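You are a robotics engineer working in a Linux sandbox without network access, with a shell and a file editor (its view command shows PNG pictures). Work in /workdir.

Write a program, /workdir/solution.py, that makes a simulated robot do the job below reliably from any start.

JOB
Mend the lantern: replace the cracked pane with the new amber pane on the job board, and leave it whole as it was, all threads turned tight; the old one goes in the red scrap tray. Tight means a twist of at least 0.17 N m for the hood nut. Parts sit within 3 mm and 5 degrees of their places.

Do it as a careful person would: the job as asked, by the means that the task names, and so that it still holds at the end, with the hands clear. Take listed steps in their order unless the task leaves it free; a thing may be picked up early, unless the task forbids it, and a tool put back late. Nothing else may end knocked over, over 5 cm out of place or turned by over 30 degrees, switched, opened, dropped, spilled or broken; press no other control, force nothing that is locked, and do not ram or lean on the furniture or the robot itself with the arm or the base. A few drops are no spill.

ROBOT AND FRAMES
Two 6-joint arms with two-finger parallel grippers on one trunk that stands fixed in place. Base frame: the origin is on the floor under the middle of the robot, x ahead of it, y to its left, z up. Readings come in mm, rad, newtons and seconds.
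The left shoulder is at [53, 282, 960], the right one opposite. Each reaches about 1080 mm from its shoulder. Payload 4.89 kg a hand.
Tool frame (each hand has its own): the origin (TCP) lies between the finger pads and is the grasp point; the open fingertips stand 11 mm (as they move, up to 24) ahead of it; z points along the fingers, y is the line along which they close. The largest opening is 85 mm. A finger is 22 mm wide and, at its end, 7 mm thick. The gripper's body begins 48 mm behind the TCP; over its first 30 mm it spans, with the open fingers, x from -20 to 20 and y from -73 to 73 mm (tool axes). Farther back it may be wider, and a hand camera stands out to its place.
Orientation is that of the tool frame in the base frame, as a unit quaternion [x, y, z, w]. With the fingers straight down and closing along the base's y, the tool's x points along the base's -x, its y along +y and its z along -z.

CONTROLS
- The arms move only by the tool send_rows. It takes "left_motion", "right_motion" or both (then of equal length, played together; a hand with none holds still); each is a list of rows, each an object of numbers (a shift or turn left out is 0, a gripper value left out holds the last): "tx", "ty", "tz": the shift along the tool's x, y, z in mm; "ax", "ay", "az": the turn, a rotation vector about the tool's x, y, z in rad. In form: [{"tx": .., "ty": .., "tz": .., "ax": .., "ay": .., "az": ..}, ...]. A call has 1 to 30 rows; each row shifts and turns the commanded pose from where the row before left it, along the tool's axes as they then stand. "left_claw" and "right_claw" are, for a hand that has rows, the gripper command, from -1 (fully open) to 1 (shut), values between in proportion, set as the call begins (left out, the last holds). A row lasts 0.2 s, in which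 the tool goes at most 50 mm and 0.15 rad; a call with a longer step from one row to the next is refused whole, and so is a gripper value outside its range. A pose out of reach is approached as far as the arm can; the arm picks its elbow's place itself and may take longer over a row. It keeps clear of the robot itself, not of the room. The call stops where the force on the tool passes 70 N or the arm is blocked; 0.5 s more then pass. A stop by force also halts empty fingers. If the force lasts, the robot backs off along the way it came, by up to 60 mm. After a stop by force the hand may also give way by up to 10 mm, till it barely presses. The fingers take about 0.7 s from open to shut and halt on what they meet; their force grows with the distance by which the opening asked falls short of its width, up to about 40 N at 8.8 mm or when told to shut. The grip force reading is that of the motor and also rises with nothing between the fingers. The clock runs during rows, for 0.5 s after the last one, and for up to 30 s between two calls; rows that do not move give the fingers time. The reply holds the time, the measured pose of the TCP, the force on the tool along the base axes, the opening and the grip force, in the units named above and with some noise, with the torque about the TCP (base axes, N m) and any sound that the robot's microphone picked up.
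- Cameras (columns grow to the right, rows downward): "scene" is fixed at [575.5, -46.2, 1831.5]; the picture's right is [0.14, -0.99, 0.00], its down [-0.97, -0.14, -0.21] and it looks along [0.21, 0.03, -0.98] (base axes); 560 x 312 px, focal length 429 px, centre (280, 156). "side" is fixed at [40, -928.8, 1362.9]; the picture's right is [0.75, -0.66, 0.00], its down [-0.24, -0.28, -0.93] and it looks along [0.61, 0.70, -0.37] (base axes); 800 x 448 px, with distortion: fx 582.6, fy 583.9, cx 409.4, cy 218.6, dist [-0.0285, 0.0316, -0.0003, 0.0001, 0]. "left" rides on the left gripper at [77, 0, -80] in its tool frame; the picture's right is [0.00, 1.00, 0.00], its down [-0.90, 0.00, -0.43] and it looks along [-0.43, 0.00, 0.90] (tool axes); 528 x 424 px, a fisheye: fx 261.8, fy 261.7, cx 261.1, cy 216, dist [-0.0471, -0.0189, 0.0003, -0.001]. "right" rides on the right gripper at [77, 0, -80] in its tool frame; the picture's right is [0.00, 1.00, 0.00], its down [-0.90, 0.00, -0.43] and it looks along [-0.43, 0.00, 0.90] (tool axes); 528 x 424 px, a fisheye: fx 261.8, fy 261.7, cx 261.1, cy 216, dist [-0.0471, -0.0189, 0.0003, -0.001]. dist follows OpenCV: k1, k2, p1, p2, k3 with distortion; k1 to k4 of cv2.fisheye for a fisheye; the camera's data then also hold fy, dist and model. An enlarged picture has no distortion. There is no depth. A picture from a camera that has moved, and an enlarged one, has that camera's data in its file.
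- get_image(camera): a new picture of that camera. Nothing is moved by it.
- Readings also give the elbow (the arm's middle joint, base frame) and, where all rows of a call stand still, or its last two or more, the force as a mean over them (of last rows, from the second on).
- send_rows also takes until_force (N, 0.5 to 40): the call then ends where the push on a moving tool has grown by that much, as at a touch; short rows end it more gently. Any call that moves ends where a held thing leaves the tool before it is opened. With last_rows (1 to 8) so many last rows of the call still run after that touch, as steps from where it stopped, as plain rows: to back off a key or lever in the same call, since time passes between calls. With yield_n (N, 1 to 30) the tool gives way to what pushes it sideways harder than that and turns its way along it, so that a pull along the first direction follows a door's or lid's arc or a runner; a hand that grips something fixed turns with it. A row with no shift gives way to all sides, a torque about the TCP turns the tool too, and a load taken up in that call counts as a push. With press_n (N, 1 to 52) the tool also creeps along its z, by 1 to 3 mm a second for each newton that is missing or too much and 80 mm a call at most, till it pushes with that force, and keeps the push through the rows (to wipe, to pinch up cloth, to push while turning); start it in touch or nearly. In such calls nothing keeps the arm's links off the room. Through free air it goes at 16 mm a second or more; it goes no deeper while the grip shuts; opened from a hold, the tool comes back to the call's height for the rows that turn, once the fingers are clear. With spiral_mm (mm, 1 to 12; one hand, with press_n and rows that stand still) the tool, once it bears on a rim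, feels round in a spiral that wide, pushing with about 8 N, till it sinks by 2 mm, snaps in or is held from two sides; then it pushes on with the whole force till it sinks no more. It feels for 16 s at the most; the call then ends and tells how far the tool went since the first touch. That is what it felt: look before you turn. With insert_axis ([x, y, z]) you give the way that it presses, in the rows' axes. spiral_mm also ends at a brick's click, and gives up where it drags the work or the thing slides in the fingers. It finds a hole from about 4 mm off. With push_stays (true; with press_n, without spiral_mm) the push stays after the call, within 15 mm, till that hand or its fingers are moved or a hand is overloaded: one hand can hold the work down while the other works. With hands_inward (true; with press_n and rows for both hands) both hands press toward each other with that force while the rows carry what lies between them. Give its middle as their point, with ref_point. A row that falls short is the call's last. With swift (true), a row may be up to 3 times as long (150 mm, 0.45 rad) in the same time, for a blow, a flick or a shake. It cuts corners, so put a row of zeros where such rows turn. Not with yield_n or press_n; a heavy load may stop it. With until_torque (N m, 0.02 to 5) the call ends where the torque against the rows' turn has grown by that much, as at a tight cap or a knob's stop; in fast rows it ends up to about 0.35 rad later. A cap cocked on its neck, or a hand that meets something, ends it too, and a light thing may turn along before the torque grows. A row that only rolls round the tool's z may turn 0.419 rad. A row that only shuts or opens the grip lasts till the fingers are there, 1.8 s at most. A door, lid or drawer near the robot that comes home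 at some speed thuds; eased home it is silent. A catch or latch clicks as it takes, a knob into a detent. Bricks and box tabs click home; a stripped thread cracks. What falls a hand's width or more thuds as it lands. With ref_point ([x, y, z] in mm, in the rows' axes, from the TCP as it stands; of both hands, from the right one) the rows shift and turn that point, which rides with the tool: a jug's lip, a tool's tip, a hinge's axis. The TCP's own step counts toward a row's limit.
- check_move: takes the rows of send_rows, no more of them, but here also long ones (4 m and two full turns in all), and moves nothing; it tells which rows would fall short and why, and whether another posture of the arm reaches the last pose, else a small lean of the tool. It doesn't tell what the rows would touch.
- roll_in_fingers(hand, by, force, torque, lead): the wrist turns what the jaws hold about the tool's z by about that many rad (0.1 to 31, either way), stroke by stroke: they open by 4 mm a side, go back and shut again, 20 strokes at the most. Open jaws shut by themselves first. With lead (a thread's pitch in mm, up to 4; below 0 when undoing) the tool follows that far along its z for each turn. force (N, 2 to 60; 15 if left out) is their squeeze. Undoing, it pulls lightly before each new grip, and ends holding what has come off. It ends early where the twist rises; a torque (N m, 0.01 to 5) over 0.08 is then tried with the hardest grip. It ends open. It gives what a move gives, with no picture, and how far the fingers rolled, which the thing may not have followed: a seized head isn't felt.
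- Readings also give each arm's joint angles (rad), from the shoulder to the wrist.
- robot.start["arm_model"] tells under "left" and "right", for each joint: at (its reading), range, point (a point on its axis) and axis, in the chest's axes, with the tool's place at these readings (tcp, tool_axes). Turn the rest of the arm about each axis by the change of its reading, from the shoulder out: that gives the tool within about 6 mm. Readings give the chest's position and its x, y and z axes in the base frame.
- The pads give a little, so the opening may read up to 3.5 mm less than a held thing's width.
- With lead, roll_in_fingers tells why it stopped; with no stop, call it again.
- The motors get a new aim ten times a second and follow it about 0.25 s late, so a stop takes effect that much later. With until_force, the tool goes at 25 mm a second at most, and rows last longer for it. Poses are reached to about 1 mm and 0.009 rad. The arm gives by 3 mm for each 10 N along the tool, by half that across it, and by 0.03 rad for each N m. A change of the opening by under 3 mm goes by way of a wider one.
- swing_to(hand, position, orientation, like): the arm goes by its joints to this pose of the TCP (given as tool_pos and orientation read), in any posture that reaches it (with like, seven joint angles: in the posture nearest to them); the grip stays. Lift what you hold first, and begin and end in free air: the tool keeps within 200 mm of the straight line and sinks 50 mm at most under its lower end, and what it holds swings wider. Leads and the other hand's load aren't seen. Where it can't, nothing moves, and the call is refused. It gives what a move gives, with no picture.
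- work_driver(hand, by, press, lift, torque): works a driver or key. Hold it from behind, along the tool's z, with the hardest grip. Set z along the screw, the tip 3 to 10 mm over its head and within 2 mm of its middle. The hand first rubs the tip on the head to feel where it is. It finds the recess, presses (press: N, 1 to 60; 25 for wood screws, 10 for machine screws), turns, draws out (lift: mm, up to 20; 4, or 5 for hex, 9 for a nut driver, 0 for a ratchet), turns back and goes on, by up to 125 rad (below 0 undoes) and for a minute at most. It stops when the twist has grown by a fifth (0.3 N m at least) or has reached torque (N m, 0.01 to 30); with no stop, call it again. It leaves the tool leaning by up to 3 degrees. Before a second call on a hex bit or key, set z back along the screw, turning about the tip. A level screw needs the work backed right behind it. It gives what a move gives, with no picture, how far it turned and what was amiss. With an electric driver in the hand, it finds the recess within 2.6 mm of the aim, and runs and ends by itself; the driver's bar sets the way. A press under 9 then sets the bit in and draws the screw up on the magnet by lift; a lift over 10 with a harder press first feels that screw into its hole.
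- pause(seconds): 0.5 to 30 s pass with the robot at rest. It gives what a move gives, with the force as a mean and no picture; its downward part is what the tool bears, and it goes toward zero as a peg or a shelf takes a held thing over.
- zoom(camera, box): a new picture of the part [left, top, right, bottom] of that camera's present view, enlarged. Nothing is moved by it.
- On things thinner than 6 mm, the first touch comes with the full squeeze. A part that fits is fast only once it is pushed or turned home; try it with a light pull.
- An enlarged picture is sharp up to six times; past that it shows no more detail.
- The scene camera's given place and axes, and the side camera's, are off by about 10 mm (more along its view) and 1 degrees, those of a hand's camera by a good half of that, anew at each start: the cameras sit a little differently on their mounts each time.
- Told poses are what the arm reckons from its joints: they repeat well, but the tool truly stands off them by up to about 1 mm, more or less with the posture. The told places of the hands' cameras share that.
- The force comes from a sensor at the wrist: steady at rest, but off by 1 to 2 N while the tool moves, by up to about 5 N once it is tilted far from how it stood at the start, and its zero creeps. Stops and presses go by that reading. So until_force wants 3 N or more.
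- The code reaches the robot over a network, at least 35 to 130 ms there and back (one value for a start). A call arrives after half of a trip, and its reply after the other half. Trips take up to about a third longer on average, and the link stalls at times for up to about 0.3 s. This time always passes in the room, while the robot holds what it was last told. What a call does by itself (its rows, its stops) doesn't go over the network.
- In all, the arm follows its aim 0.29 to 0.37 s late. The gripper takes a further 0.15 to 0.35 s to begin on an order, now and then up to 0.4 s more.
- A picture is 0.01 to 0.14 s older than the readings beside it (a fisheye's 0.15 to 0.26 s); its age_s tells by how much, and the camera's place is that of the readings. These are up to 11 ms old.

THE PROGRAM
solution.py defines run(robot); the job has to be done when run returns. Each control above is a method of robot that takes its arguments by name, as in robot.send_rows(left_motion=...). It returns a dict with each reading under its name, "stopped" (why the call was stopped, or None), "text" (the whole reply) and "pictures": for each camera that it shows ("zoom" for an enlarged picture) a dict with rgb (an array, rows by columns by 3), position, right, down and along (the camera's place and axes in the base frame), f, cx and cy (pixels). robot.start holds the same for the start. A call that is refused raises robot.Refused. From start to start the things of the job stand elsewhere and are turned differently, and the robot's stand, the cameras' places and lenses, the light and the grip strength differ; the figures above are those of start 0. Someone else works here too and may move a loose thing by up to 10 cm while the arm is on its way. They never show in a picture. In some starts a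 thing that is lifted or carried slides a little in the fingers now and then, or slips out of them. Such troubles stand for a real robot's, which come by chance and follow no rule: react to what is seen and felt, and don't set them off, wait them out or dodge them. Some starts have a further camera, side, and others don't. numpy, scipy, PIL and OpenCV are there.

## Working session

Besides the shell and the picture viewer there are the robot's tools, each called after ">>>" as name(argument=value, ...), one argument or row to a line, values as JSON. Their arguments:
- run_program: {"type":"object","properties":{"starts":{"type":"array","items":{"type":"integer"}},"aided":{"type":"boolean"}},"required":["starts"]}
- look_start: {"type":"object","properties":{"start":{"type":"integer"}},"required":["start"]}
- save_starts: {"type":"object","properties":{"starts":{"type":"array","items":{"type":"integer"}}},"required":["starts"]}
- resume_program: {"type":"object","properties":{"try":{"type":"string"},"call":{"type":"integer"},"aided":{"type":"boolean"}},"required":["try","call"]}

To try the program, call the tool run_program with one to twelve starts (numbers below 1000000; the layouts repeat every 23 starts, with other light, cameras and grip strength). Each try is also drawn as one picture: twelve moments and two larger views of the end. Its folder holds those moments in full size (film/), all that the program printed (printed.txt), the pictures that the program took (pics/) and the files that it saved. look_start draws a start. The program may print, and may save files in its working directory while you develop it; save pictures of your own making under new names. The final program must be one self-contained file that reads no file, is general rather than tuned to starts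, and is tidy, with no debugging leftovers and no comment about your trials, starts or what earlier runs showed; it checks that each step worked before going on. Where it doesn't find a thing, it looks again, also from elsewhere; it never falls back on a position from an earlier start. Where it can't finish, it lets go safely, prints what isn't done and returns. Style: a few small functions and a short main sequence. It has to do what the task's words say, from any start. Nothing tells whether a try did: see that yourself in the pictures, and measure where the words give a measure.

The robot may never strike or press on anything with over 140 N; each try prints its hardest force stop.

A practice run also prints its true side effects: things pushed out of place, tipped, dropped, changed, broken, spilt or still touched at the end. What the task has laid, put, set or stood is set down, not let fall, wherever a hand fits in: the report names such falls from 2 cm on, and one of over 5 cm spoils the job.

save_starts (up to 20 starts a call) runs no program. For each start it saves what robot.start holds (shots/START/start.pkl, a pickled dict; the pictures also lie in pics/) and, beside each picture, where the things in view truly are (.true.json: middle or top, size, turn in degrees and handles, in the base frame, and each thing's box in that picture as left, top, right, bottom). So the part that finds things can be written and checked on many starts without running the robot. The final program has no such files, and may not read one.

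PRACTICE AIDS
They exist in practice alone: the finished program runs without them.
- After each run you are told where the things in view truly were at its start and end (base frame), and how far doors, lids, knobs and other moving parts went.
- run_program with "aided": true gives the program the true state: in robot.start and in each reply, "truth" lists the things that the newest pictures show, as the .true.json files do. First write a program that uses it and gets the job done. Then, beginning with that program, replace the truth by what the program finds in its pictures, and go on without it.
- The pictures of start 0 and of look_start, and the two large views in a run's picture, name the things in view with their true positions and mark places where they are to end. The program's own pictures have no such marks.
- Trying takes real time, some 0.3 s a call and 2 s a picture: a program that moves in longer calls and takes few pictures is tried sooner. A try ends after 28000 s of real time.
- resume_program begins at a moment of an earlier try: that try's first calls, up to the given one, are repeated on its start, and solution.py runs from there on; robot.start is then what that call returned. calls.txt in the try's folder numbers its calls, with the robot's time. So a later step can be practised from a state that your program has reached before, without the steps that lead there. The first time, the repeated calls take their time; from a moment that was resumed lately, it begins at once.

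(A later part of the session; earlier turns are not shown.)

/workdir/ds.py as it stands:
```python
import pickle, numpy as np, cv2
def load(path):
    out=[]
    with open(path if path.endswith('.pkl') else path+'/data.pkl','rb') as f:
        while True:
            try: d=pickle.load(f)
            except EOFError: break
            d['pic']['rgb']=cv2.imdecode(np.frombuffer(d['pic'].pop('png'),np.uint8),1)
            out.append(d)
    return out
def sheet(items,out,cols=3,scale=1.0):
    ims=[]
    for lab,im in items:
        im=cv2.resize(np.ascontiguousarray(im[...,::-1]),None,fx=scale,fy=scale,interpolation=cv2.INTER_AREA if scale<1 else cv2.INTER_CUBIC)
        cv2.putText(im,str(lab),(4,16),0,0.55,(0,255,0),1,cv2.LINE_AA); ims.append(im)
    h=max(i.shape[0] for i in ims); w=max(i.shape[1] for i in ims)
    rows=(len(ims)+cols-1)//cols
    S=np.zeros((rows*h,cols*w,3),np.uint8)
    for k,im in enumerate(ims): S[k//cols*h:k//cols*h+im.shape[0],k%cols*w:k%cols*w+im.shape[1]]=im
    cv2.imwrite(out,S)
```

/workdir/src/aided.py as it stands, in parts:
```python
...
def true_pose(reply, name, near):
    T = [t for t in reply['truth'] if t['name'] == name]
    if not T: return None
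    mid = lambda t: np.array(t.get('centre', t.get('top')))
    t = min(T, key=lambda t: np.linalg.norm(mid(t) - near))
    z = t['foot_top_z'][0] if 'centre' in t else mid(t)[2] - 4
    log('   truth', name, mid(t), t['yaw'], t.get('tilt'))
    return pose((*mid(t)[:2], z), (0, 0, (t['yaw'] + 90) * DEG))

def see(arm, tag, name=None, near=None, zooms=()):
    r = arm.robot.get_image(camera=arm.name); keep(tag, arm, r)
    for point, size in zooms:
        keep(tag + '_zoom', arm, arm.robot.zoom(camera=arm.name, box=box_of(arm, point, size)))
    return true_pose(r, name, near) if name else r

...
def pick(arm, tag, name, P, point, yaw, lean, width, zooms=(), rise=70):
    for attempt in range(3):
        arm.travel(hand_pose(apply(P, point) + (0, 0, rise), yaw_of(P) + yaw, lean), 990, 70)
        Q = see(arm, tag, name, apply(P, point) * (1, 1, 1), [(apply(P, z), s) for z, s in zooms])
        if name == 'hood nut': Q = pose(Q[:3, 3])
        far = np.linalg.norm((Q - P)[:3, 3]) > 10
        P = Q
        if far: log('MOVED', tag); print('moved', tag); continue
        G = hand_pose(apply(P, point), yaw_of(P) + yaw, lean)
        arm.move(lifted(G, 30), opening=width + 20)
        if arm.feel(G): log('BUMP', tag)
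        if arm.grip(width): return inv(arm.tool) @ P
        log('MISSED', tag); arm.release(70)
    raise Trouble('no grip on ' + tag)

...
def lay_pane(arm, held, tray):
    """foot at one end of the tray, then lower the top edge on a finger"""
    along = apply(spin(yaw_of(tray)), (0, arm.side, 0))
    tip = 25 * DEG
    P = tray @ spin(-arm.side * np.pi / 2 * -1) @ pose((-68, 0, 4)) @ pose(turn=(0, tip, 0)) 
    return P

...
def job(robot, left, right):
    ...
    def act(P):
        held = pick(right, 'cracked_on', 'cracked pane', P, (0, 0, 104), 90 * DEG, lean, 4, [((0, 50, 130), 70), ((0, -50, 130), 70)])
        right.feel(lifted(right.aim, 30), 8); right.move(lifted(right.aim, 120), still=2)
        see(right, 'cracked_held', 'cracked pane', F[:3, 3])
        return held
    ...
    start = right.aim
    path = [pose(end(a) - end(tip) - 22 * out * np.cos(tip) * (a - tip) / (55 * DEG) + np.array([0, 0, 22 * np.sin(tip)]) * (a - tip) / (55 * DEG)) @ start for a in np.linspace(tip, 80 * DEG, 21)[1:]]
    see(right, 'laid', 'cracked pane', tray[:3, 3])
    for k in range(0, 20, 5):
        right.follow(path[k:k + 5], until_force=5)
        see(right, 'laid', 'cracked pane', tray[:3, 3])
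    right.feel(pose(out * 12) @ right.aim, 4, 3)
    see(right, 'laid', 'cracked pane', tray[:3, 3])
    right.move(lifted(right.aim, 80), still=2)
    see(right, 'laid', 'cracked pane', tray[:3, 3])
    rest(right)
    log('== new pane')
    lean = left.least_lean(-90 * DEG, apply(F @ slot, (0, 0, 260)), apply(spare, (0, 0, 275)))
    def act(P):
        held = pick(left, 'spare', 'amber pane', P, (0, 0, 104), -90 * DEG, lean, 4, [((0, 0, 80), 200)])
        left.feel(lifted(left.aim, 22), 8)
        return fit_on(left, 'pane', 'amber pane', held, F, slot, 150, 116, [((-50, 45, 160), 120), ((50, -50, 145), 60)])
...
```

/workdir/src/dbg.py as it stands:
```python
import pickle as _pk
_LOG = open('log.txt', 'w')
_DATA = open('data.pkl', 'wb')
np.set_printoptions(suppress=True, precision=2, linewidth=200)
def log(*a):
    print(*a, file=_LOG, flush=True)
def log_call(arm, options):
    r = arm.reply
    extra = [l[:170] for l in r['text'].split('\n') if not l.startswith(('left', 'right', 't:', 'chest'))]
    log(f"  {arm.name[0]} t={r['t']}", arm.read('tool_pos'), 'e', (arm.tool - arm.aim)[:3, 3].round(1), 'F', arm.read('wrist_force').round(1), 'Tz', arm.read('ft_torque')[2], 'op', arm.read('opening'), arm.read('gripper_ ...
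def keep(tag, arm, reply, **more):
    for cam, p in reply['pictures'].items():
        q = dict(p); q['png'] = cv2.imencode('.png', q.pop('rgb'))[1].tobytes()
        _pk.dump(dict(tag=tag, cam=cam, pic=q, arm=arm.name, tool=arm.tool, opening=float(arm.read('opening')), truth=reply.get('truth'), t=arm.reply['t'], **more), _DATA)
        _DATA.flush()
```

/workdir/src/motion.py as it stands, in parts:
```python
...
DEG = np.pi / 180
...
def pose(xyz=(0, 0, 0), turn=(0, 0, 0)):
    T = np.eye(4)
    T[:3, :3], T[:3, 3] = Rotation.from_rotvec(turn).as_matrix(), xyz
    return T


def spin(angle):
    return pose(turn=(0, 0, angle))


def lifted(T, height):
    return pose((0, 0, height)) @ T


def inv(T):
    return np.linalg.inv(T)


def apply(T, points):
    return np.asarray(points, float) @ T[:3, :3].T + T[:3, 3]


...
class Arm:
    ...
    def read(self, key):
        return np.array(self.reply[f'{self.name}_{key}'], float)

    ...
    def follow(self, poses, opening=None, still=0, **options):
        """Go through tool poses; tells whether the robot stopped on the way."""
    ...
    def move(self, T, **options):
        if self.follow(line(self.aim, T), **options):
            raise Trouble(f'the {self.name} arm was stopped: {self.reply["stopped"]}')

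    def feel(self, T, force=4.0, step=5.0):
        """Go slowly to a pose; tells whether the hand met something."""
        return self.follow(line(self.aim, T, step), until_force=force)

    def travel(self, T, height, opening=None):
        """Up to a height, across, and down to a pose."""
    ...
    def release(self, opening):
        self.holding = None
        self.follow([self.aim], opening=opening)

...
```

View /workdir/v/a.png

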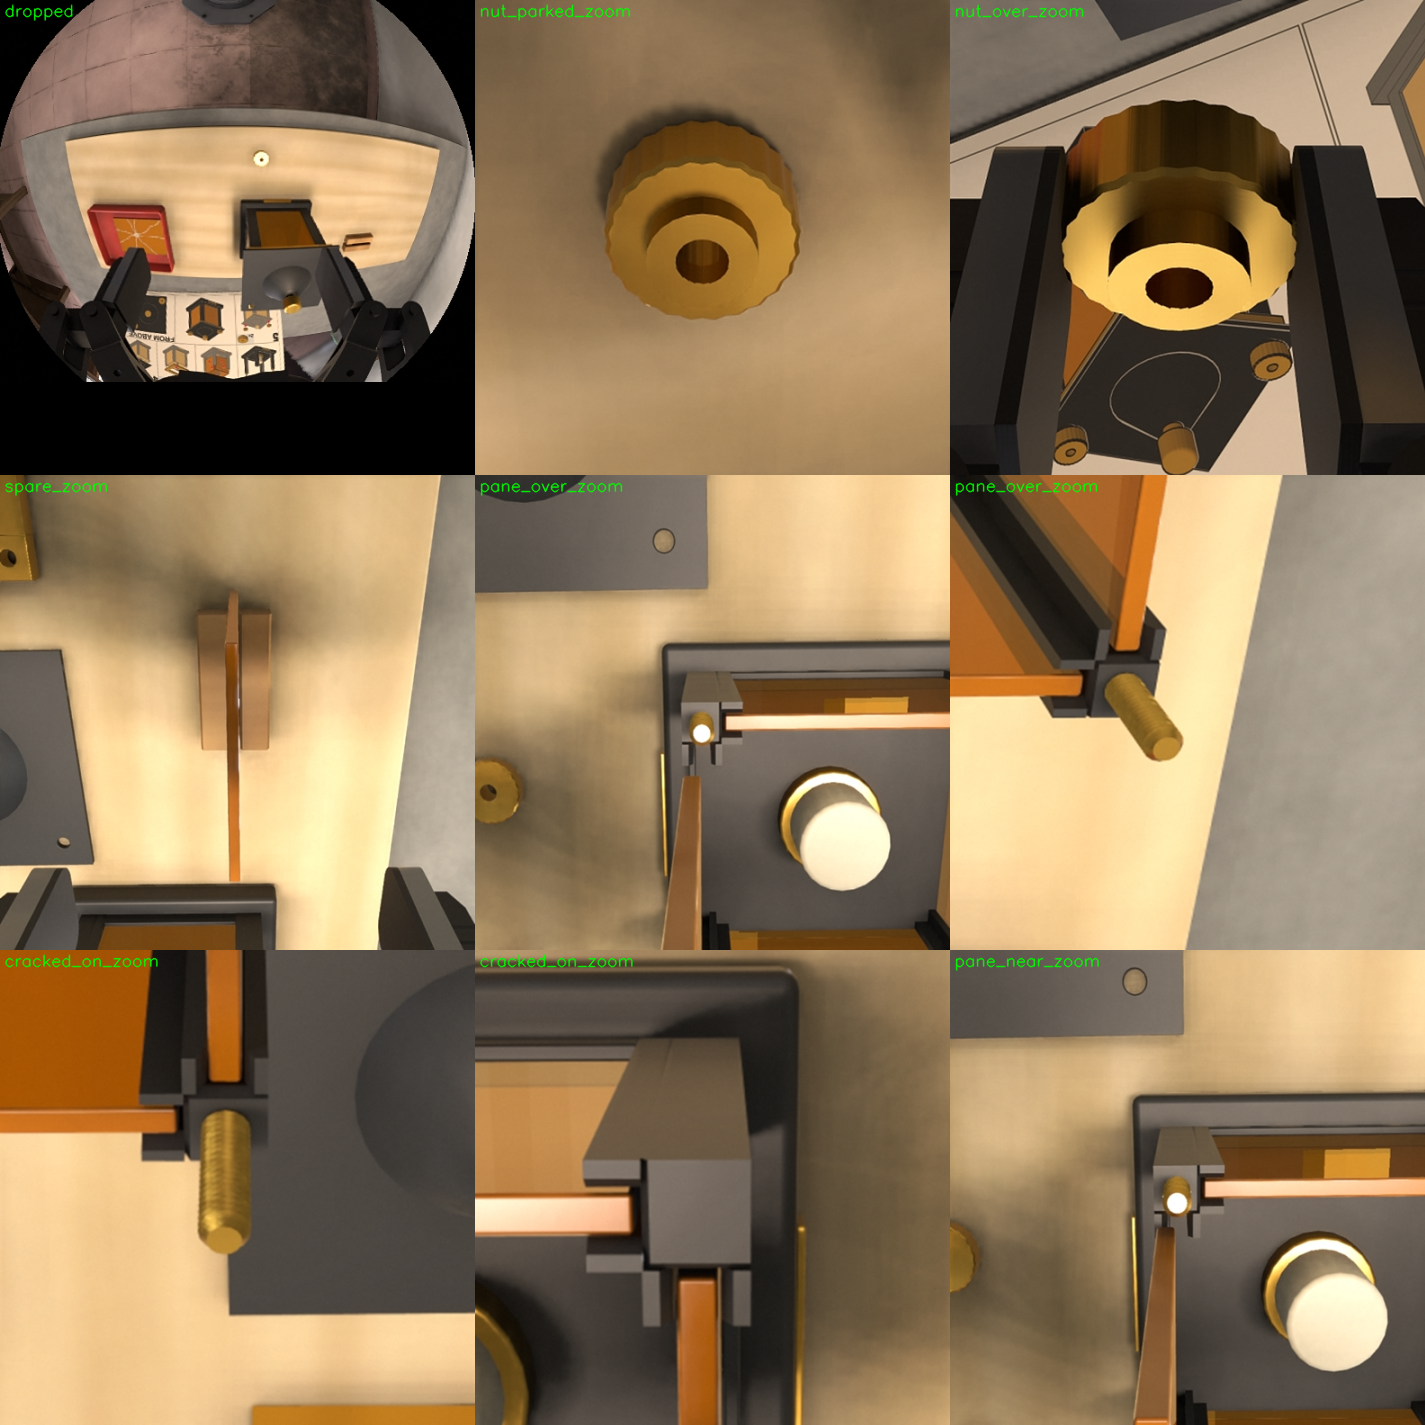

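```bash
cd /workdir; python3 - <<'E'
s=open('src/aided.py').read()
a=s.index("    tip = 25 * DEG\n    lying")
b=s.index("    right.move(lifted(right.aim, 80), still=2)")
s=s[:a]+'''    tip = 30 * DEG
    foot = lambda: tray @ spin(-90 * DEG) @ pose((-75, 0, 5))
    lying = lambda: foot() @ pose(turn=(0, tip, 0))
    right.travel(lifted(lying(), 60) @ inv(held), right.aim[2, 3] - 20)
    tray = see(right, 'tray', 'red scrap tray', tray[:3, 3])
    see(right, 'laid', 'cracked pane', tray[:3, 3])
    right.move(lifted(lying(), 10) @ inv(held))
    right.feel(lifted(lying(), -10) @ inv(held), 3, 2.5)
    right.release(40)
    up, across = np.array([np.sin(tip), 0, np.cos(tip)]), np.array([-np.cos(tip), 0, np.sin(tip)])
    path = []
    for a in np.linspace(tip + 9 * DEG, 86 * DEG, 20):
        edge = 115 * np.array([np.sin(a), 0, np.cos(a)])
        T = right.aim.copy()
        T[:3, 3] = apply(foot(), edge + 21 * across + (21.5 - min(28, (edge[2] - 8) / up[2])) * up)
        path.append(T)
    see(right, 'laid', 'cracked pane', tray[:3, 3])
    for k in range(0, 20, 4):
        right.follow(path[k:k + 4], until_force=5)
        see(right, 'laid', 'cracked pane', tray[:3, 3])
    right.feel(right.aim @ pose((0, 0, -12)), 4, 3)
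    see(right, 'laid', 'cracked pane', tray[:3, 3])
'''+s[b:]
s=s.replace("(0, 0, 104)","(0, 0, 90)")
s=s.replace("'cracked pane', P, (0, 0, 90), 90 * DEG, lean, 4, [((0, 50, 130), 70), ((0, -50, 130), 70)])","'cracked pane', P, (0, 0, 90), 90 * DEG, lean, 4, [((50, 0, 100), 260)], rise=85)")
s=s.replace("'amber pane', P, (0, 0, 90), -90 * DEG, lean, 4, [((0, 0, 80), 200)])","'amber pane', P, (0, 0, 90), -90 * DEG, lean, 4, [((0, 0, 80), 200)], rise=85)")
s=s.replace("arm.move(lifted(G, 30), opening=width + 20)","arm.move(lifted(G, 30 if width > 5 else 42), opening=width + 20)")
s=s.replace("    log('   truth', name, mid(t), t['yaw'], t.get('tilt'))","    log('   truth', name, mid(t), t['yaw'], t.get('tilt'), t.get('foot_top_z'))")
open('src/aided.py','w').write(s)
E
cat src/motion.py src/dbg.py src/aided.py > solution.py; python3 -c "import ast;ast.parse(open('solution.py').read())"; python3 -c "
from ds import *
D=load('runs/016_start4')
for t in D[1]['truth']: print(t)"
```

```text
{'name': 'amber pane', 'centre': [865.0, 200.0, 812.0], 'size': [88.0, 4.0, 115.0], 'yaw': -90.0, 'tilt': 0, 'foot_top_z': [755.0, 870.0]}
{'name': 'amber pane', 'centre': [825.0, -50.0, 828.0], 'size': [88.0, 4.0, 115.0], 'yaw': 0.0, 'tilt': 0, 'foot_top_z': [771.0, 886.0]}
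{'name': 'brass keeper', 'centre': [825.0, 0.0, 892.0], 'size': [120.0, 120.0, 10.0], 'yaw': -90.0, 'tilt': 0, 'foot_top_z': [887.0, 897.0]}
{'name': 'lantern hood', 'centre': [825.0, 0.0, 923.0], 'size': [132.0, 132.0, 53.0], 'yaw': -90.0, 'tilt': 0, 'foot_top_z': [897.0, 950.0]}
{'name': 'hood nut', 'centre': [775.0, 50.0, 908.0], 'size': [25.0, 25.0, 14.0], 'yaw': -90.0, 'tilt': 0, 'foot_top_z': [901.0, 915.0]}
{'name': 'hood nut', 'centre': [875.0, -50.0, 908.0], 'size': [25.0, 25.0, 14.0], 'yaw': -90.0, 'tilt': 0, 'foot_top_z': [901.0, 915.0]}
{'name': 'cracked pane', 'centre': [775.0, 0.0, 828.0], 'size': [88.0, 4.0, 115.0], 'yaw': -90.0, 'tilt': 0, 'foot_top_z': [771.0, 886.0]}
{'name': 'red scrap tray', 'top': [845.0, -290.0, 759.0], 'size': [160.0, 140.0], 'yaw': -90.0}
{'name': 'lantern frame', 'centre': [824.0, 0.0, 830.0], 'size': [130.0, 132.0, 151.0], 'yaw': -90.0, 'tilt': 0, 'foot_top_z': [755.0, 906.0]}
{'name': 'job board', 'centre': [795.0, 0.0, 755.0], 'size': [840.0, 330.0, 31.0], 'yaw': -90.0, 'tilt': 0, 'foot_top_z': [740.0, 771.0]}
{'name': 'scrap tray', 'centre': [845.0, -290.0, 770.0], 'size': [170.0, 150.0, 30.0], 'yaw': -90.0, 'tilt': 0, 'foot_top_z': [755.0, 785.0]}
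```

>>> run_program(
  starts=[5,6,8,9,10,11,12,13,14,15,16,20],
  aided=true,
)

```text
start 5: the program ran to its end; ended at 271 s after 130 calls; force stops 1, the hardest at 121 N; side effects: lantern hood is still touched; picture: runs/017_start5/film.png
truly, at the start (base frame, mm): amber pane middle [865.0, 200.0, 812.0], turned -90.0 degrees; amber pane middle [825.0, -50.0, 828.0], turned 0.0 degrees; amber pane middle [825.0, 50.0, 828.0], turned 0.0 degrees; brass keeper middle [825.0, 0.0, 892.0], turned -90.0 degrees; lantern hood middle [825.0, 0.0, 923.0], turned -90.0 degrees; hood nut middle [775.0, 50.0, 908.0], turned -90.0 degrees; hood nut middle [875.0, -50.0, 908.0], turned -90.0 degrees; cracked pane middle [775.0, 0.0, 828.0], turned -90.0 degrees; red scrap tray top [845.0, -290.0, 759.0], turned -90.0 degrees
truly, at the end (base frame, mm): amber pane middle [865.0, 200.0, 812.0], turned -90.0 degrees; amber pane middle [825.0, -75.0, 828.0], turned 3.0 degrees; brass keeper middle [822.0, -25.0, 892.0], turned -87.0 degrees; lantern hood middle [823.0, -24.0, 925.0], turned -87.0 degrees; hood nut middle [692.0, -81.0, 762.0], turned 125.0 degrees; hood nut middle [793.0, -106.0, 762.0], turned 62.0 degrees; cracked pane middle [772.0, -28.0, 828.0], turned -87.0 degrees; red scrap tray top [845.0, -290.0, 759.0], turned -90.0 degrees; lantern frame middle [821.0, -25.0, 830.0], turned -87.0 degrees; job board middle [795.0, 0.0, 755.0], turned -90.0 degrees; scrap tray middle [845.0, -290.0, 770.0], turned -90.0 degrees
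dropped nut
TROUBLE the left arm was stopped: stopped in row 6 (left hand): the force on the tool passed its limit at 121 N (the readings are from after the stop); the commanded pose is now the measured one 271.1 265.0

start 6: the program ran to its end; ended at 631 s after 336 calls; force stops 0; side effects: none; picture: runs/017_start6/film.png
truly, at the start (base frame, mm): amber pane middle [865.0, 200.0, 812.0], turned -90.0 degrees; amber pane middle [825.0, -50.0, 828.0], turned 0.0 degrees; amber pane middle [825.0, 50.0, 828.0], turned 0.0 degrees; brass keeper middle [825.0, 0.0, 892.0], turned -90.0 degrees; lantern hood middle [825.0, 0.0, 923.0], turned -90.0 degrees; hood nut middle [775.0, 50.0, 908.0], turned -90.0 degrees; hood nut middle [875.0, -50.0, 908.0], turned -90.0 degrees; cracked pane middle [775.0, 0.0, 828.0], turned -90.0 degrees; red scrap tray top [845.0, -290.0, 759.0], turned -90.0 degrees
truly, at the end (base frame, mm): amber pane middle [774.0, 0.0, 828.0], turned -90.0 degrees; amber pane middle [824.0, -51.0, 828.0], turned 0.0 degrees; brass keeper middle [824.0, 0.0, 892.0], turned -90.0 degrees; lantern hood middle [824.0, 0.0, 923.0], turned -90.0 degrees; hood nut middle [774.0, 49.0, 908.0], turned -64.0 degrees; hood nut middle [874.0, -50.0, 908.0], turned -28.0 degrees; cracked pane middle [845.0, -265.0, 761.0], turned 180.0 degrees; red scrap tray top [845.0, -289.0, 759.0], turned -90.0 degrees; scrap tray middle [845.0, -289.0, 770.0], turned -90.0 degrees
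twist 0 [0.05 0.14 0.18 0.18 0.18 0.21 0.25 0.28 0.29] grip 44.7
dropped hood nut 508.7
twist 1 [0.21 0.28 0.22 0.24 0.18 0.15 0.1  0.04 0.11 0.23 0.28 0.33] grip 44.4

start 8: the program ran to its end; ended at 611 s after 333 calls; force stops 0; side effects: none; picture: runs/017_start8/film.png
truly, at the start (base frame, mm): amber pane middle [865.0, 200.0, 812.0], turned -90.0 degrees; amber pane middle [825.0, -50.0, 828.0], turned 0.0 degrees; amber pane middle [825.0, 50.0, 828.0], turned 0.0 degrees; brass keeper middle [825.0, 0.0, 892.0], turned -90.0 degrees; lantern hood middle [825.0, 0.0, 923.0], turned -90.0 degrees; hood nut middle [775.0, 50.0, 908.0], turned -90.0 degrees; hood nut middle [875.0, -50.0, 908.0], turned -90.0 degrees; cracked pane middle [775.0, 0.0, 828.0], turned -90.0 degrees; red scrap tray top [845.0, -290.0, 759.0], turned -90.0 degrees
truly, at the end (base frame, mm): amber pane middle [776.0, -3.0, 828.0], turned -90.0 degrees; amber pane middle [826.0, -53.0, 828.0], turned 0.0 degrees; brass keeper middle [827.0, -4.0, 892.0], turned -90.0 degrees; lantern hood middle [827.0, -4.0, 923.0], turned -90.0 degrees; hood nut middle [776.0, 47.0, 908.0], turned -66.0 degrees; hood nut middle [876.0, -53.0, 908.0], turned -2.0 degrees; cracked pane middle [844.0, -266.0, 761.0], turned -180.0 degrees; red scrap tray top [845.0, -290.0, 759.0], turned -90.0 degrees; scrap tray middle [845.0, -290.0, 770.0], turned -90.0 degrees
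twist 0 [0.11 0.1  0.13 0.14 0.15 0.18 0.21 0.28 0.27 0.29] grip 33.1
twist 1 [0.05 0.02 0.1  0.11 0.13 0.13 0.16 0.19 0.19 0.2  0.25 0.25 0.26 0.28] grip 33.0

start 9: the program ran to its end; ended at 577 s after 311 calls; force stops 0; side effects: lantern nut1 is still touched; picture: runs/017_start9/film.png
truly, at the start (base frame, mm): amber pane middle [865.0, 150.0, 812.0], turned -90.0 degrees; amber pane middle [825.0, -100.0, 828.0], turned 0.0 degrees; brass keeper middle [825.0, -50.0, 892.0], turned -90.0 degrees; lantern hood middle [825.0, -50.0, 923.0], turned -90.0 degrees; hood nut middle [775.0, 0.0, 908.0], turned -90.0 degrees; hood nut middle [875.0, -100.0, 908.0], turned -90.0 degrees; cracked pane middle [775.0, -50.0, 828.0], turned -90.0 degrees; red scrap tray top [845.0, -340.0, 759.0], turned -90.0 degrees
truly, at the end (base frame, mm): amber pane middle [776.0, -51.0, 828.0], turned -90.0 degrees; amber pane middle [826.0, -101.0, 828.0], turned 0.0 degrees; brass keeper middle [827.0, -51.0, 892.0], turned -90.0 degrees; lantern hood middle [826.0, -51.0, 923.0], turned -90.0 degrees; hood nut middle [776.0, -1.0, 908.0], turned -57.0 degrees; hood nut middle [876.0, -104.0, 915.0], turned -99.0 degrees; cracked pane middle [844.0, -315.0, 761.0], turned -180.0 degrees; red scrap tray top [845.0, -340.0, 759.0], turned -90.0 degrees; lantern frame middle [825.0, -51.0, 830.0], turned -90.0 degrees; job board middle [795.0, -50.0, 755.0], turned -90.0 degrees; scrap tray middle [845.0, -340.0, 770.0], turned -90.0 degrees; lantern leaflet middle [1114.0, -348.0, 873.0], turned -87.0 degrees
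dropped brass keeper 404.3
twist 0 [0.19 0.15 0.13 0.11 0.2  0.19 0.26 0.26 0.28 0.31] grip 36.3
TROUBLE thread did not catch 553.3 577.2

start 10: the program ran to its end; ended at 628 s after 324 calls; force stops 0; side effects: none; picture: runs/017_start10/film.png
truly, at the start (base frame, mm): amber pane middle [865.0, 200.0, 812.0], turned -90.0 degrees; amber pane middle [825.0, -50.0, 828.0], turned 0.0 degrees; amber pane middle [825.0, 50.0, 828.0], turned 0.0 degrees; brass keeper middle [825.0, 0.0, 892.0], turned -90.0 degrees; lantern hood middle [825.0, 0.0, 923.0], turned -90.0 degrees; hood nut middle [775.0, 50.0, 908.0], turned -90.0 degrees; hood nut middle [875.0, -50.0, 908.0], turned -90.0 degrees; cracked pane middle [775.0, 0.0, 828.0], turned -90.0 degrees; red scrap tray top [845.0, -290.0, 759.0], turned -90.0 degrees
truly, at the end (base frame, mm): amber pane middle [776.0, -1.0, 828.0], turned -90.0 degrees; amber pane middle [826.0, -50.0, 828.0], turned 0.0 degrees; brass keeper middle [826.0, -1.0, 892.0], turned -90.0 degrees; lantern hood middle [826.0, 0.0, 923.0], turned -90.0 degrees; hood nut middle [776.0, 50.0, 908.0], turned -65.0 degrees; hood nut middle [876.0, -51.0, 908.0], turned 10.0 degrees; cracked pane middle [845.0, -265.0, 761.0], turned -180.0 degrees; red scrap tray top [845.0, -289.0, 759.0], turned -90.0 degrees; scrap tray middle [845.0, -289.0, 770.0], turned -90.0 degrees
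twist 0 [0.09 0.14 0.19 0.2  0.26 0.26 0.27 0.24 0.28 0.34] grip 37.7
twist 1 [0.12 0.14 0.19 0.21 0.19 0.23 0.19 0.3 ] grip 37.7

start 11: the program ran to its end; ended at 656 s after 330 calls; force stops 0; side effects: none; picture: runs/017_start11/film.png
truly, at the start (base frame, mm): amber pane middle [865.0, 200.0, 812.0], turned -90.0 degrees; amber pane middle [825.0, -50.0, 828.0], turned 0.0 degrees; amber pane middle [825.0, 50.0, 828.0], turned 0.0 degrees; brass keeper middle [825.0, 0.0, 892.0], turned -90.0 degrees; lantern hood middle [825.0, 0.0, 923.0], turned -90.0 degrees; hood nut middle [775.0, 50.0, 908.0], turned -90.0 degrees; hood nut middle [875.0, -50.0, 908.0], turned -90.0 degrees; cracked pane middle [775.0, 0.0, 828.0], turned -90.0 degrees; red scrap tray top [845.0, -290.0, 759.0], turned -90.0 degrees; scrap tray middle [845.0, -290.0, 770.0], turned -90.0 degrees
truly, at the end (base frame, mm): amber pane middle [772.0, -10.0, 828.0], turned -86.0 degrees; amber pane middle [826.0, -56.0, 828.0], turned 5.0 degrees; brass keeper middle [821.0, -6.0, 892.0], turned -85.0 degrees; lantern hood middle [821.0, -6.0, 923.0], turned -86.0 degrees; hood nut middle [768.0, 40.0, 908.0], turned -64.0 degrees; hood nut middle [875.0, -52.0, 908.0], turned 10.0 degrees; cracked pane middle [843.0, -265.0, 761.0], turned -180.0 degrees; red scrap tray top [845.0, -290.0, 759.0], turned -90.0 degrees; scrap tray middle [845.0, -290.0, 770.0], turned -90.0 degrees
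twist 0 [0.2  0.14 0.1  0.09 0.04 0.13 0.2  0.21 0.23 0.27 0.27 0.36] grip 45.3
twist 1 [0.14 0.14 0.16 0.18 0.2  0.22 0.25 0.28 0.3 ] grip 44.9

start 12: the program ran to its end; ended at 639 s after 322 calls; force stops 0; side effects: none; picture: runs/017_start12/film.png
truly, at the start (base frame, mm): amber pane middle [865.0, 200.0, 812.0], turned -90.0 degrees; amber pane middle [825.0, -50.0, 828.0], turned 0.0 degrees; amber pane middle [825.0, 50.0, 828.0], turned 0.0 degrees; brass keeper middle [825.0, 0.0, 892.0], turned -90.0 degrees; lantern hood middle [825.0, 0.0, 923.0], turned -90.0 degrees; hood nut middle [775.0, 50.0, 908.0], turned -90.0 degrees; hood nut middle [875.0, -50.0, 908.0], turned -90.0 degrees; cracked pane middle [775.0, 0.0, 828.0], turned -90.0 degrees; red scrap tray top [845.0, -290.0, 759.0], turned -90.0 degrees; scrap tray middle [845.0, -290.0, 770.0], turned -90.0 degrees
truly, at the end (base frame, mm): amber pane middle [773.0, -2.0, 828.0], turned -89.0 degrees; amber pane middle [824.0, -52.0, 828.0], turned 1.0 degrees; brass keeper middle [823.0, -2.0, 892.0], turned -89.0 degrees; lantern hood middle [823.0, -1.0, 923.0], turned -89.0 degrees; hood nut middle [772.0, 48.0, 908.0], turned -81.0 degrees; hood nut middle [874.0, -50.0, 908.0], turned 9.0 degrees; cracked pane middle [847.0, -266.0, 761.0], turned 180.0 degrees; red scrap tray top [845.0, -290.0, 759.0], turned -90.0 degrees; scrap tray middle [845.0, -290.0, 770.0], turned -90.0 degrees
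twist 0 [0.16 0.18 0.19 0.24 0.24 0.25 0.3 ] grip 31.4
twist 1 [0.11 0.09 0.14 0.13 0.19 0.19 0.21 0.24 0.29] grip 32.2

start 13: the program ran to its end; ended at 613 s after 324 calls; force stops 0; side effects: none; picture: runs/017_start13/film.png
truly, at the start (base frame, mm): amber pane middle [865.0, 200.0, 812.0], turned -90.0 degrees; amber pane middle [825.0, -50.0, 828.0], turned 0.0 degrees; brass keeper middle [825.0, 0.0, 892.0], turned -90.0 degrees; lantern hood middle [825.0, 0.0, 923.0], turned -90.0 degrees; hood nut middle [775.0, 50.0, 908.0], turned -90.0 degrees; hood nut middle [875.0, -50.0, 908.0], turned -90.0 degrees; cracked pane middle [775.0, 0.0, 828.0], turned -90.0 degrees; red scrap tray top [845.0, -290.0, 759.0], turned -90.0 degrees; scrap tray middle [845.0, -290.0, 770.0], turned -90.0 degrees
truly, at the end (base frame, mm): amber pane middle [774.0, 1.0, 828.0], turned -90.0 degrees; amber pane middle [825.0, -49.0, 828.0], turned 0.0 degrees; brass keeper middle [825.0, 2.0, 892.0], turned -90.0 degrees; lantern hood middle [825.0, 1.0, 923.0], turned -90.0 degrees; hood nut middle [775.0, 52.0, 908.0], turned -66.0 degrees; hood nut middle [874.0, -49.0, 908.0], turned 10.0 degrees; cracked pane middle [845.0, -265.0, 761.0], turned -180.0 degrees; red scrap tray top [845.0, -290.0, 759.0], turned -90.0 degrees; scrap tray middle [845.0, -290.0, 770.0], turned -90.0 degrees
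twist 0 [0.1  0.07 0.09 0.14 0.2  0.26 0.24 0.21 0.27 0.32] grip 44.8
twist 1 [0.09 0.08 0.18 0.25 0.24 0.28 0.27 0.29] grip 45.1

start 14: the program ran to its end; ended at 522 s after 289 calls; force stops 0; side effects: lantern nut1 is still touched; picture: runs/017_start14/film.png
truly, at the start (base frame, mm): amber pane middle [865.0, 200.0, 812.0], turned -90.0 degrees; amber pane middle [825.0, -50.0, 828.0], turned 0.0 degrees; amber pane middle [825.0, 50.0, 828.0], turned 0.0 degrees; brass keeper middle [825.0, 0.0, 892.0], turned -90.0 degrees; lantern hood middle [825.0, 0.0, 923.0], turned -90.0 degrees; hood nut middle [775.0, 50.0, 908.0], turned -90.0 degrees; hood nut middle [875.0, -50.0, 908.0], turned -90.0 degrees; cracked pane middle [775.0, 0.0, 828.0], turned -90.0 degrees; red scrap tray top [845.0, -290.0, 759.0], turned -90.0 degrees
truly, at the end (base frame, mm): amber pane middle [776.0, 0.0, 828.0], turned -90.0 degrees; amber pane middle [825.0, -50.0, 828.0], turned 0.0 degrees; brass keeper middle [825.0, 1.0, 892.0], turned -90.0 degrees; lantern hood middle [826.0, 1.0, 923.0], turned -90.0 degrees; hood nut middle [775.0, 50.0, 908.0], turned -65.0 degrees; hood nut middle [873.0, -52.0, 915.0], turned -99.0 degrees; cracked pane middle [845.0, -265.0, 761.0], turned 180.0 degrees; red scrap tray top [845.0, -289.0, 759.0], turned -90.0 degrees; lantern frame middle [824.0, 0.0, 830.0], turned -90.0 degrees; job board middle [795.0, 0.0, 755.0], turned -90.0 degrees; scrap tray middle [845.0, -289.0, 770.0], turned -90.0 degrees; lantern leaflet middle [1130.0, -273.0, 873.0], turned -102.0 degrees
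twist 0 [0.13 0.16 0.17 0.17 0.2  0.23 0.23 0.25 0.26 0.33] grip 34.6
TROUBLE thread did not catch 497.8 522.0

start 15: the program ran to its end; ended at 626 s after 325 calls; force stops 0; side effects: none; picture: runs/017_start15/film.png
truly, at the start (base frame, mm): amber pane middle [865.0, 150.0, 812.0], turned -90.0 degrees; amber pane middle [825.0, -100.0, 828.0], turned 0.0 degrees; amber pane middle [825.0, 0.0, 828.0], turned 0.0 degrees; brass keeper middle [825.0, -50.0, 892.0], turned -90.0 degrees; lantern hood middle [825.0, -50.0, 923.0], turned -90.0 degrees; hood nut middle [775.0, 0.0, 908.0], turned -90.0 degrees; hood nut middle [875.0, -100.0, 908.0], turned -90.0 degrees; cracked pane middle [775.0, -50.0, 828.0], turned -90.0 degrees; red scrap tray top [845.0, -340.0, 759.0], turned -90.0 degrees
truly, at the end (base frame, mm): amber pane middle [775.0, -55.0, 828.0], turned -90.0 degrees; amber pane middle [825.0, -103.0, 828.0], turned 1.0 degrees; brass keeper middle [825.0, -53.0, 892.0], turned -90.0 degrees; lantern hood middle [825.0, -54.0, 923.0], turned -90.0 degrees; hood nut middle [774.0, -4.0, 908.0], turned -61.0 degrees; hood nut middle [875.0, -103.0, 908.0], turned -13.0 degrees; cracked pane middle [845.0, -316.0, 761.0], turned -180.0 degrees; red scrap tray top [845.0, -340.0, 759.0], turned -90.0 degrees; scrap tray middle [845.0, -340.0, 770.0], turned -90.0 degrees
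twist 0 [0.09 0.1  0.13 0.14 0.15 0.17 0.16 0.24 0.24 0.26 0.26 0.29] grip 40.4
twist 1 [0.15 0.18 0.23 0.24 0.29] grip 39.6

start 16: the program ran to its end; ended at 299 s after 147 calls; force stops 1, the hardest at 70 N; side effects: lantern frame is still touched; picture: runs/017_start16/film.png
truly, at the start (base frame, mm): amber pane middle [865.0, 250.0, 812.0], turned -90.0 degrees; amber pane middle [825.0, 0.0, 828.0], turned 0.0 degrees; amber pane middle [825.0, 100.0, 828.0], turned 0.0 degrees; brass keeper middle [825.0, 50.0, 892.0], turned -90.0 degrees; lantern hood middle [825.0, 50.0, 923.0], turned -90.0 degrees; hood nut middle [775.0, 100.0, 908.0], turned -90.0 degrees; hood nut middle [875.0, 0.0, 908.0], turned -90.0 degrees; cracked pane middle [775.0, 50.0, 828.0], turned -90.0 degrees; red scrap tray top [845.0, -240.0, 759.0], turned -90.0 degrees
truly, at the end (base frame, mm): amber pane middle [865.0, 250.0, 812.0], turned -90.0 degrees; amber pane middle [828.0, -3.0, 828.0], turned -1.0 degrees; amber pane middle [879.0, 47.0, 828.0], turned -91.0 degrees; amber pane middle [829.0, 97.0, 828.0], turned -1.0 degrees; brass keeper middle [709.0, 200.0, 764.0], turned 123.0 degrees; lantern hood middle [710.0, 200.0, 781.0], turned -90.0 degrees; hood nut middle [691.0, 61.0, 762.0], turned 180.0 degrees; hood nut middle [690.0, -30.0, 762.0], turned -148.0 degrees; cracked pane middle [779.0, 48.0, 828.0], turned -91.0 degrees; red scrap tray top [845.0, -240.0, 759.0], turned -90.0 degrees; job board middle [795.0, 50.0, 755.0], turned -90.0 degrees; lantern frame middle [828.0, 46.0, 830.0], turned -91.0 degrees; scrap tray middle [845.0, -240.0, 770.0], turned -90.0 degrees; louvre job board middle [975.0, 145.0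, 515.0], turned -90.0 degrees
dropped brass keeper 289.9
TROUBLE the left arm was stopped: stopped in row 28 (left hand): the force on the tool passed its limit at 70 N (the readings are from after the stop); the commanded pose is now the measured one 299.1 186.6

start 20: the program ran to its end; ended at 438 s after 226 calls; force stops 0; side effects: lantern pane0 is still touched; picture: runs/017_start20/film.png
truly, at the start (base frame, mm): amber pane middle [865.0, 300.0, 812.0], turned -90.0 degrees; amber pane middle [825.0, 50.0, 828.0], turned 0.0 degrees; amber pane middle [825.0, 150.0, 828.0], turned 0.0 degrees; brass keeper middle [825.0, 100.0, 892.0], turned -90.0 degrees; lantern hood middle [825.0, 100.0, 923.0], turned -90.0 degrees; hood nut middle [775.0, 150.0, 908.0], turned -90.0 degrees; hood nut middle [875.0, 50.0, 908.0], turned -90.0 degrees; cracked pane middle [775.0, 100.0, 828.0], turned -90.0 degrees; red scrap tray top [845.0, -190.0, 759.0], turned -90.0 degrees
truly, at the end (base frame, mm): amber pane middle [774.0, 98.0, 942.0], turned -90.0 degrees; amber pane middle [824.0, 49.0, 828.0], turned 0.0 degrees; amber pane middle [874.0, 99.0, 828.0], turned -90.0 degrees; amber pane middle [824.0, 149.0, 828.0], turned 0.0 degrees; brass keeper middle [710.0, 409.0, 760.0], turned -90.0 degrees; lantern hood middle [711.0, 251.0, 781.0], turned -90.0 degrees; hood nut middle [682.0, 91.0, 762.0], turned -180.0 degrees; hood nut middle [689.0, 20.0, 762.0], turned -38.0 degrees; cracked pane middle [846.0, -166.0, 761.0], turned -180.0 degrees; red scrap tray top [845.0, -190.0, 759.0], turned -90.0 degrees; lantern frame middle [824.0, 99.0, 830.0], turned -90.0 degrees; job board middle [795.0, 100.0, 755.0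], turned -90.0 degrees; scrap tray middle [845.0, -190.0, 770.0], turned -90.0 degrees
dropped nut
TROUBLE pane does not go home 438.3 332.7
```

```bash
cd /workdir; for s in 5 6 8 9 10 11 12 13 14 15 16 20; do echo "#### $s"; grep -E "DROPPED|MOVED|MISSED|BUMP|in-hand|left the tool" runs/017_start$s/log.txt | cut -c1-150 | sed 's/in-hand shift//' | tr '\n' ' '; echo; grep -E "gap" runs/017_start$s/log.txt | awk '{printf "%s %s %.1f; ", $1,$2,$3}'; echo; done; grep -A3 -B0 "truth cracked" runs/017_start10/log.txt | grep truth
```

```text
#### 5
  r t=178.3 [684.4 -80.6 983.9] e [ -2.2   1.  189.2] F [-0.8  1.   0.6] Tz -0.03 op 0.0 32.5  ['stopped in row 10 (right hand): the held thing left t DROPPED nut 

#### 6
    [-0.25 -0.35  0.2 ]     [ 0.51  0.68 -0.5 ]     [ 0.2  0.3 -1.8]     [ 0.1  1.4 -0.2]   r t=508.7 [690.  -81.3 990.9] e [-182.6  -29.5   16.3] F [0.4 1.1 0.9] Tz -0.01 op 0.0 36.3  ['stopped in row 8 (right hand): the held thing left th DROPPED hood nut     [-0.2 -0.7  0.2] 
gap pane -0.0; gap keeper -0.2; gap hood 0.5; touch gap 4.1; touch gap 4.9; 
#### 8
    [ 1.1 -0.2 -0.5]     [-0.1  -0.05 -0.5 ]     [-0.16 -0.27 -0.39]     [0.1 0.1 0.4]     [ 0.4 -0.4 -0.1] 
gap pane 0.0; gap keeper 17.8; gap keeper -0.1; gap hood 0.2; touch gap 3.6; touch gap 4.3; 
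#### 9
    [ 0.73  0.5  -0.12]   l t=404.3 [723.9 264.4 954.6] e [-100.6  265.     1.6] F [ 0.8 -0.9  0.5] Tz 0.01 op 0.0 29.6  ['stopped in row 8 (left hand): the held thing left t DROPPED brass keeper     [-0.6   2.9  -0.09]     [ 0.7 -1.1  0.1]     [ 0.69 -0.37  0.3 ]     [-0.16 -1.71 -0.51] 
gap pane 116.3; gap pane 116.2; gap pane 0.1; gap keeper 18.9; gap keeper -0.2; gap hood 8.6; gap hood 9.1; gap hood -0.0; touch gap 3.7; touch gap 5.0; 
#### 10
    [-1.    0.41 -0.2 ]     [-0.4   0.25  0.4 ]     [-0.2 -0.2  0.3]     [-0.5  -0.92  0.  ]     [ 0.1 -0.2  0.1] 
gap pane 0.2; gap keeper 0.0; gap hood -0.2; touch gap 4.0; touch gap 4.2; 
#### 11
    [-0.27 -0.46 -0.31]     [ 0.2  -0.21 -0.6 ]     [-0.34 -1.01 -0.89]     [ 0.2 -0.1 -0.1]     [ 0.5  0.1 -0.4] 
gap pane 116.4; gap pane 0.2; gap keeper -0.1; gap hood 0.1; touch gap 4.1; touch gap 4.2; 
#### 12
    [-0.91  0.51 -0.1 ]     [ 0.4  -0.05 -0.7 ]     [-0.21  0.67  0.2 ]     [-0.7 -1.   0. ]     [ 0.86  0.23 -0.47] 
gap pane -0.1; gap keeper 0.4; gap hood 0.2; touch gap 3.6; touch gap 4.0; 
#### 13
    [-0.01 -0.81 -0.3 ]     [0.15 0.45 0.2 ]     [-0.4 -0.1  0.6]     [-0.1  0.9  0. ]     [-0.4  0.9 -0.4] 
gap pane 0.2; gap keeper -0.1; gap hood -0.0; touch gap 3.8; touch gap 4.3; 
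#### 14
    [ 0.1 -0.9 -0.3]     [ 0.08  0.57 -1.1 ]     [-0.42  0.38  0.1 ]     [-0.3  0.6  0. ]     [-0.4 -1.4 -0.1] 
gap pane 0.1; gap keeper 15.4; gap keeper -1.2; gap hood -0.1; touch gap 4.2; touch gap 5.1; 
#### 15
    [-0.2  0.2 -0.3]     [ 0.2   0.25 -0.7 ]     [ 0.3  -0.64 -0.8 ]     [ 0.31 -0.85 -0.2 ]     [ 0.57 -0.54  0.2 ] 
gap pane 0.0; gap keeper 0.2; gap hood 0.4; touch gap 3.6; touch gap 4.2; 
#### 16
  l t=289.9 [776.6 229.5 949.5] e [  66.8 -180.5  157.6] F [ 0.5  0.  -0.6] Tz 0.0 op 0.0 35.2  ['stopped in row 8 (left hand): the held thing left th DROPPED brass keeper 

#### 20
  l t=249.1 [689.7 109.  857.2] e [-0.3 -1.  64.4] F [-1.6 -0.5  1.1] Tz 0.01 op 0.0 23.5  ['heard: thud', 'stopped in row 12 (left hand): the held th DROPPED nut     [ 0.1 -0.3 -0.2] 
gap pane 5.3; gap pane 5.6; gap pane 5.3; gap pane 5.4; gap pane 5.4; gap pane 5.3; gap pane 5.4; gap pane 5.4; gap pane 5.6; 
   truth cracked pane [775.   1. 828.] -90.0 0 [771.0, 886.0]
   truth cracked pane [775.   1. 978.] -90.0 0 [921.0, 1036.0]
   truth red scrap tray [ 845. -290.  759.] -90.0 None None
   truth cracked pane [ 846. -243.  870.] -180.0 30 [819.0, 921.0]
   truth cracked pane [ 846. -251.  804.] -180.0 40 [759.0, 850.0]
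   truth cracked pane [ 845. -253.  800.] -180.0 47 [759.0, 840.0]
   truth cracked pane [ 845. -258.  791.] 180.0 58 [759.0, 823.0]
   truth cracked pane [ 845. -262.  782.] -180.0 69 [759.0, 804.0]
   truth cracked pane [ 845. -264.  771.] -180.0 80 [759.0, 784.0]
   truth cracked pane [ 845. -265.  761.] -180.0 90 [759.0, 763.0]
   truth cracked pane [ 845. -265.  761.] -180.0 90 [759.0, 763.0]
   truth cracked pane [ 845. -265.  761.] -180.0 90 [759.0, 763.0]
```

```bash
cd /workdir; for s in 5 20 16; do echo "#### $s"; grep -B7 -A12 "DROPPED" runs/017_start$s/log.txt | cut -c1-200; done
```

```text
#### 5
  r t=169.9 [875.  -54.5 931.8] e [ 0.1 -0.4 -1. ] F [ 1.9 -0.4 -0.1] Tz -0.03 op 24.8 43.9 {'swift': 1, 't_claw': 1.0} 
  r t=171.2 [875.2 -54.5 934.6] e [ 0.3 -0.4 -0.7] F [ 0.5  0.1 -1.1] Tz -0.02 op 24.8 43.4  
  r t=172.6 [874.9 -54.4 944.9] e [ 0.  -0.3 -0.4] F [ 0.4  0.1 -1.1] Tz -0.03 op 24.8 43.5 {'_force': 4} 
  r t=174.3 [871.4 -51.9 954.7] e [ 0.1 -0.3 -0.6] F [ 0.4  0.5 -0.9] Tz -0.03 op 24.8 43.9 {'swift': 1} 
  r t=175.6 [871.7 -51.9 989.4] e [ 0.5 -0.3 -0.9] F [ 0.1  0.1 -0.8] Tz -0.01 op 24.8 44.0  
   truth hood nut [876. -50. 970.] -37.0 0 [963.0, 977.0]
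  r t=178.3 [684.4 -80.6 983.9] e [ -2.2   1.  189.2] F [-0.8  1.   0.6] Tz -0.03 op 0.0 32.5  ['stopped in row 10 (right hand): the held thing left the tool; the commanded pose is now the measured on
DROPPED nut
  r t=181.0 [ 646.3  -80.8 1055.1] e [ 1.9 -0.2 -2.9] F [ 0.4 -0.2 -0.3] Tz 0.01 op 85.2 0.0 {'t_claw': -1.0} 
   truth hood nut [775.  49. 908.] -90.0 0 [901.0, 915.0]
  r t=184.9 [777.8  48.1 986.2] e [ 2.8 -0.9 -2.8] F [-0.4  0.  -0.2] Tz 0.02 op 38.0 0.1 {'t_claw': 0.11} 
   truth hood nut [775.  49. 908.] -90.0 0 [901.0, 915.0]
  r t=186.1 [776.7  47.9 949. ] e [ 1.7 -1.1 -2.8] F [0.3 0.2 0.3] Tz 0.02 op 38.0 0.1  
  r t=187.8 [777.2  47.9 923.9] e [ 2.2 -1.1 -2.9] F [0.1 0.  0.1] Tz 0.02 op 38.0 0.1 {'_force': 4.0} 
  r t=190.1 [777.2  48.  924.2] e [ 2.3 -1.  -2.6] F [ 0.3  0.2 -0.2] Tz 0.01 op 34.0 0.0 {'swift': 1, 't_claw': 0.2} 
  r t=194.2 [776.   49.1 925.8] e [ 1.   0.1 -1.8] F [-2.3  4.2  1.4] Tz -0.03 op 24.8 43.5 {'swift': 1, 't_claw': 1.0} 
  r t=195.5 [776.1  49.1 925.8] e [ 1.1  0.1 -4.3] F [-2.9  3.8 -2.3] Tz -0.03 op 24.8 43.6  
  r t=196.4 [776.1  49.1 925.8] e [ 1.1  0.1 -1.8] F [-2.9  3.9  1.8] Tz -0.03 op 24.8 44.2  
  r t=200.8 [777.   47.4 924.8] e [ 2.  -1.7 -2.8] F [-0.1  0.2  0.2] Tz 0.0 op 34.5 0.1 {'swift': 1, 't_claw': 0.2} 
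  r t=205.1 [775.7  49.3 925.9] e [ 0.7  0.3 -2.5] F [-5.9  1.1  0. ] Tz -0.03 op 24.8 44.1 {'swift': 1, 't_claw': 1.0} 
#### 20
  l t=239.9 [775.7 150.1 930.7] e [ 0.8  0.2 -0.1] F [-1.1 -0.5  0.4] Tz 0.01 op 24.4 33.0 {'swift': 1, 't_claw': 1.0} 
  l t=241.2 [775.8 150.  932.7] e [ 0.9  0.1 -0.6] F [-0.4  0.4 -0.6] Tz 0.0 op 24.4 33.0  
  l t=242.5 [775.8 150.  942.6] e [ 0.9  0.1 -0.7] F [-0.1  0.1 -0.6] Tz -0.01 op 24.4 32.8 {'_force': 4} 
  l t=244.9 [775.6 150.6 952.8] e [ 0.6  0.4 -0.5] F [ 0.1 -0.4 -1.4] Tz -0.01 op 24.4 32.5 {'swift': 1} 
  l t=246.2 [775.6 150.8 987.6] e [ 0.6  0.6 -0.7] F [-0.4 -0.1 -0.6] Tz 0.0 op 24.4 33.4  
   truth hood nut [776. 150. 969.] -179.0 0 [962.0, 976.0]
  l t=249.1 [689.7 109.  857.2] e [-0.3 -1.  64.4] F [-1.6 -0.5  1.1] Tz 0.01 op 0.0 23.5  ['heard: thud', 'stopped in row 12 (left hand): the held thing left the tool; the commanded pose is now the m
DROPPED nut
  l t=252.1 [ 651.2  109.3 1059. ] e [1.5 0.3 1. ] F [-0.2 -0.1  0. ] Tz 0.01 op 85.3 0.1 {'t_claw': -1.0} 
   truth hood nut [682.  91. 762.] -180.0 0 [755.0, 769.0]
== hood
  l t=255.5 [ 823.2  100.7 1002.7] e [ 1.3  0.7 -0. ] F [-0.2  0.5  0.9] Tz -0.02 op 69.9 0.0 {'t_claw': -0.65} 
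   truth lantern hood [825.  99. 923.] -90.0 0 [897.0, 950.0]
  l t=257.2 [823.4  99.9 988.7] e [1.5 0.9 1. ] F [-1.2 -0.1 -0.1] Tz 0.0 op 44.1 0.0 {'t_claw': -0.04} 
  l t=259.2 [823.8  99.8 958.3] e [1.9 0.8 0.6] F [-1.1  0.2 -0.1] Tz 0.0 op 44.1 0.1 {'_force': 4.0} 
  l t=260.5 [823.8  99.9 958.2] e [1.9 0.9 0.5] F [-1.4  0.2  0.1] Tz 0.03 op 23.5 32.5 {'t_claw': 1.0} 
  l t=261.9 [823.9 100.  971.9] e [2.  1.  0.2] F [-0.3  0.4 -2.9] Tz 0.0 op 23.5 33.1 {'_force': 8} 
  l t=263.2 [823.3  99.6 986.2] e [1.5 0.6 0.4] F [-0.2  0.6 -2.8] Tz -0.01 op 23.5 32.1  
   truth lantern hood [824.  99. 952.] -90.0 0 [925.0, 978.0]
  l t=266.9 [709.9 252.  829.1] e [1.1 1.1 0.9] F [-0.4  0.1 -2.4] Tz -0.01 op 23.5 33.0  
#### 16
  l t=280.9 [824.7  97.2 942.5] e [-0.3 -0.8 -0. ] F [-0.4  0.6  0.1] Tz 0.0 op 39.6 0.1 {'t_claw': 0.06} 
  l t=283.0 [824.7  97.2 912.1] e [-0.3 -0.8 -0.4] F [-0.3  0.7 -0.1] Tz -0.01 op 39.6 0.0 {'_force': 4.0} 
  l t=284.6 [824.8  98.  911.9] e [-0.2 -0.  -0.6] F [ 0.7  3.  -0.5] Tz 0.02 op 20.1 43.7 {'t_claw': 1.0} 
  l t=286.4 [823.9  96.5 935.7] e [-1.1 -1.5 -0.8] F [-0.2  0.8 -2.2] Tz -0.05 op 20.1 43.9 {'_force': 8} 
  l t=287.8 [824.   97.2 948. ] e [-1.  -0.8 -0.5] F [-0.1  0.2 -1.9] Tz -0.02 op 20.1 43.5  
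   truth brass keeper [825.  47. 928.] -90.0 0 [923.0, 933.0]
  l t=289.9 [776.6 229.5 949.5] e [  66.8 -180.5  157.6] F [ 0.5  0.  -0.6] Tz 0.0 op 0.0 35.2  ['stopped in row 8 (left hand): the held thing left the tool; the commanded pose is now the measured one
DROPPED brass keeper
  l t=292.5 [ 737.3  226.1 1057.9] e [ 0.7 -3.4 -0.1] F [-0.2 -0.2 -0.2] Tz -0.02 op 84.8 0.1 {'t_claw': -1.0} 
   truth brass keeper [708. 200. 764.] 123.0 180 [759.0, 769.0]
  l t=299.1 [736.4 154.5 855.5] e [ 1.2 -3.5 16. ] F [-2.7  4.3  3.1] Tz -0.03 op 69.5 0.1 {'t_claw': -0.65} ['stops so far: 1, the hardest at 70 N', 'stopped in row 28 (left hand): the force on the t
```

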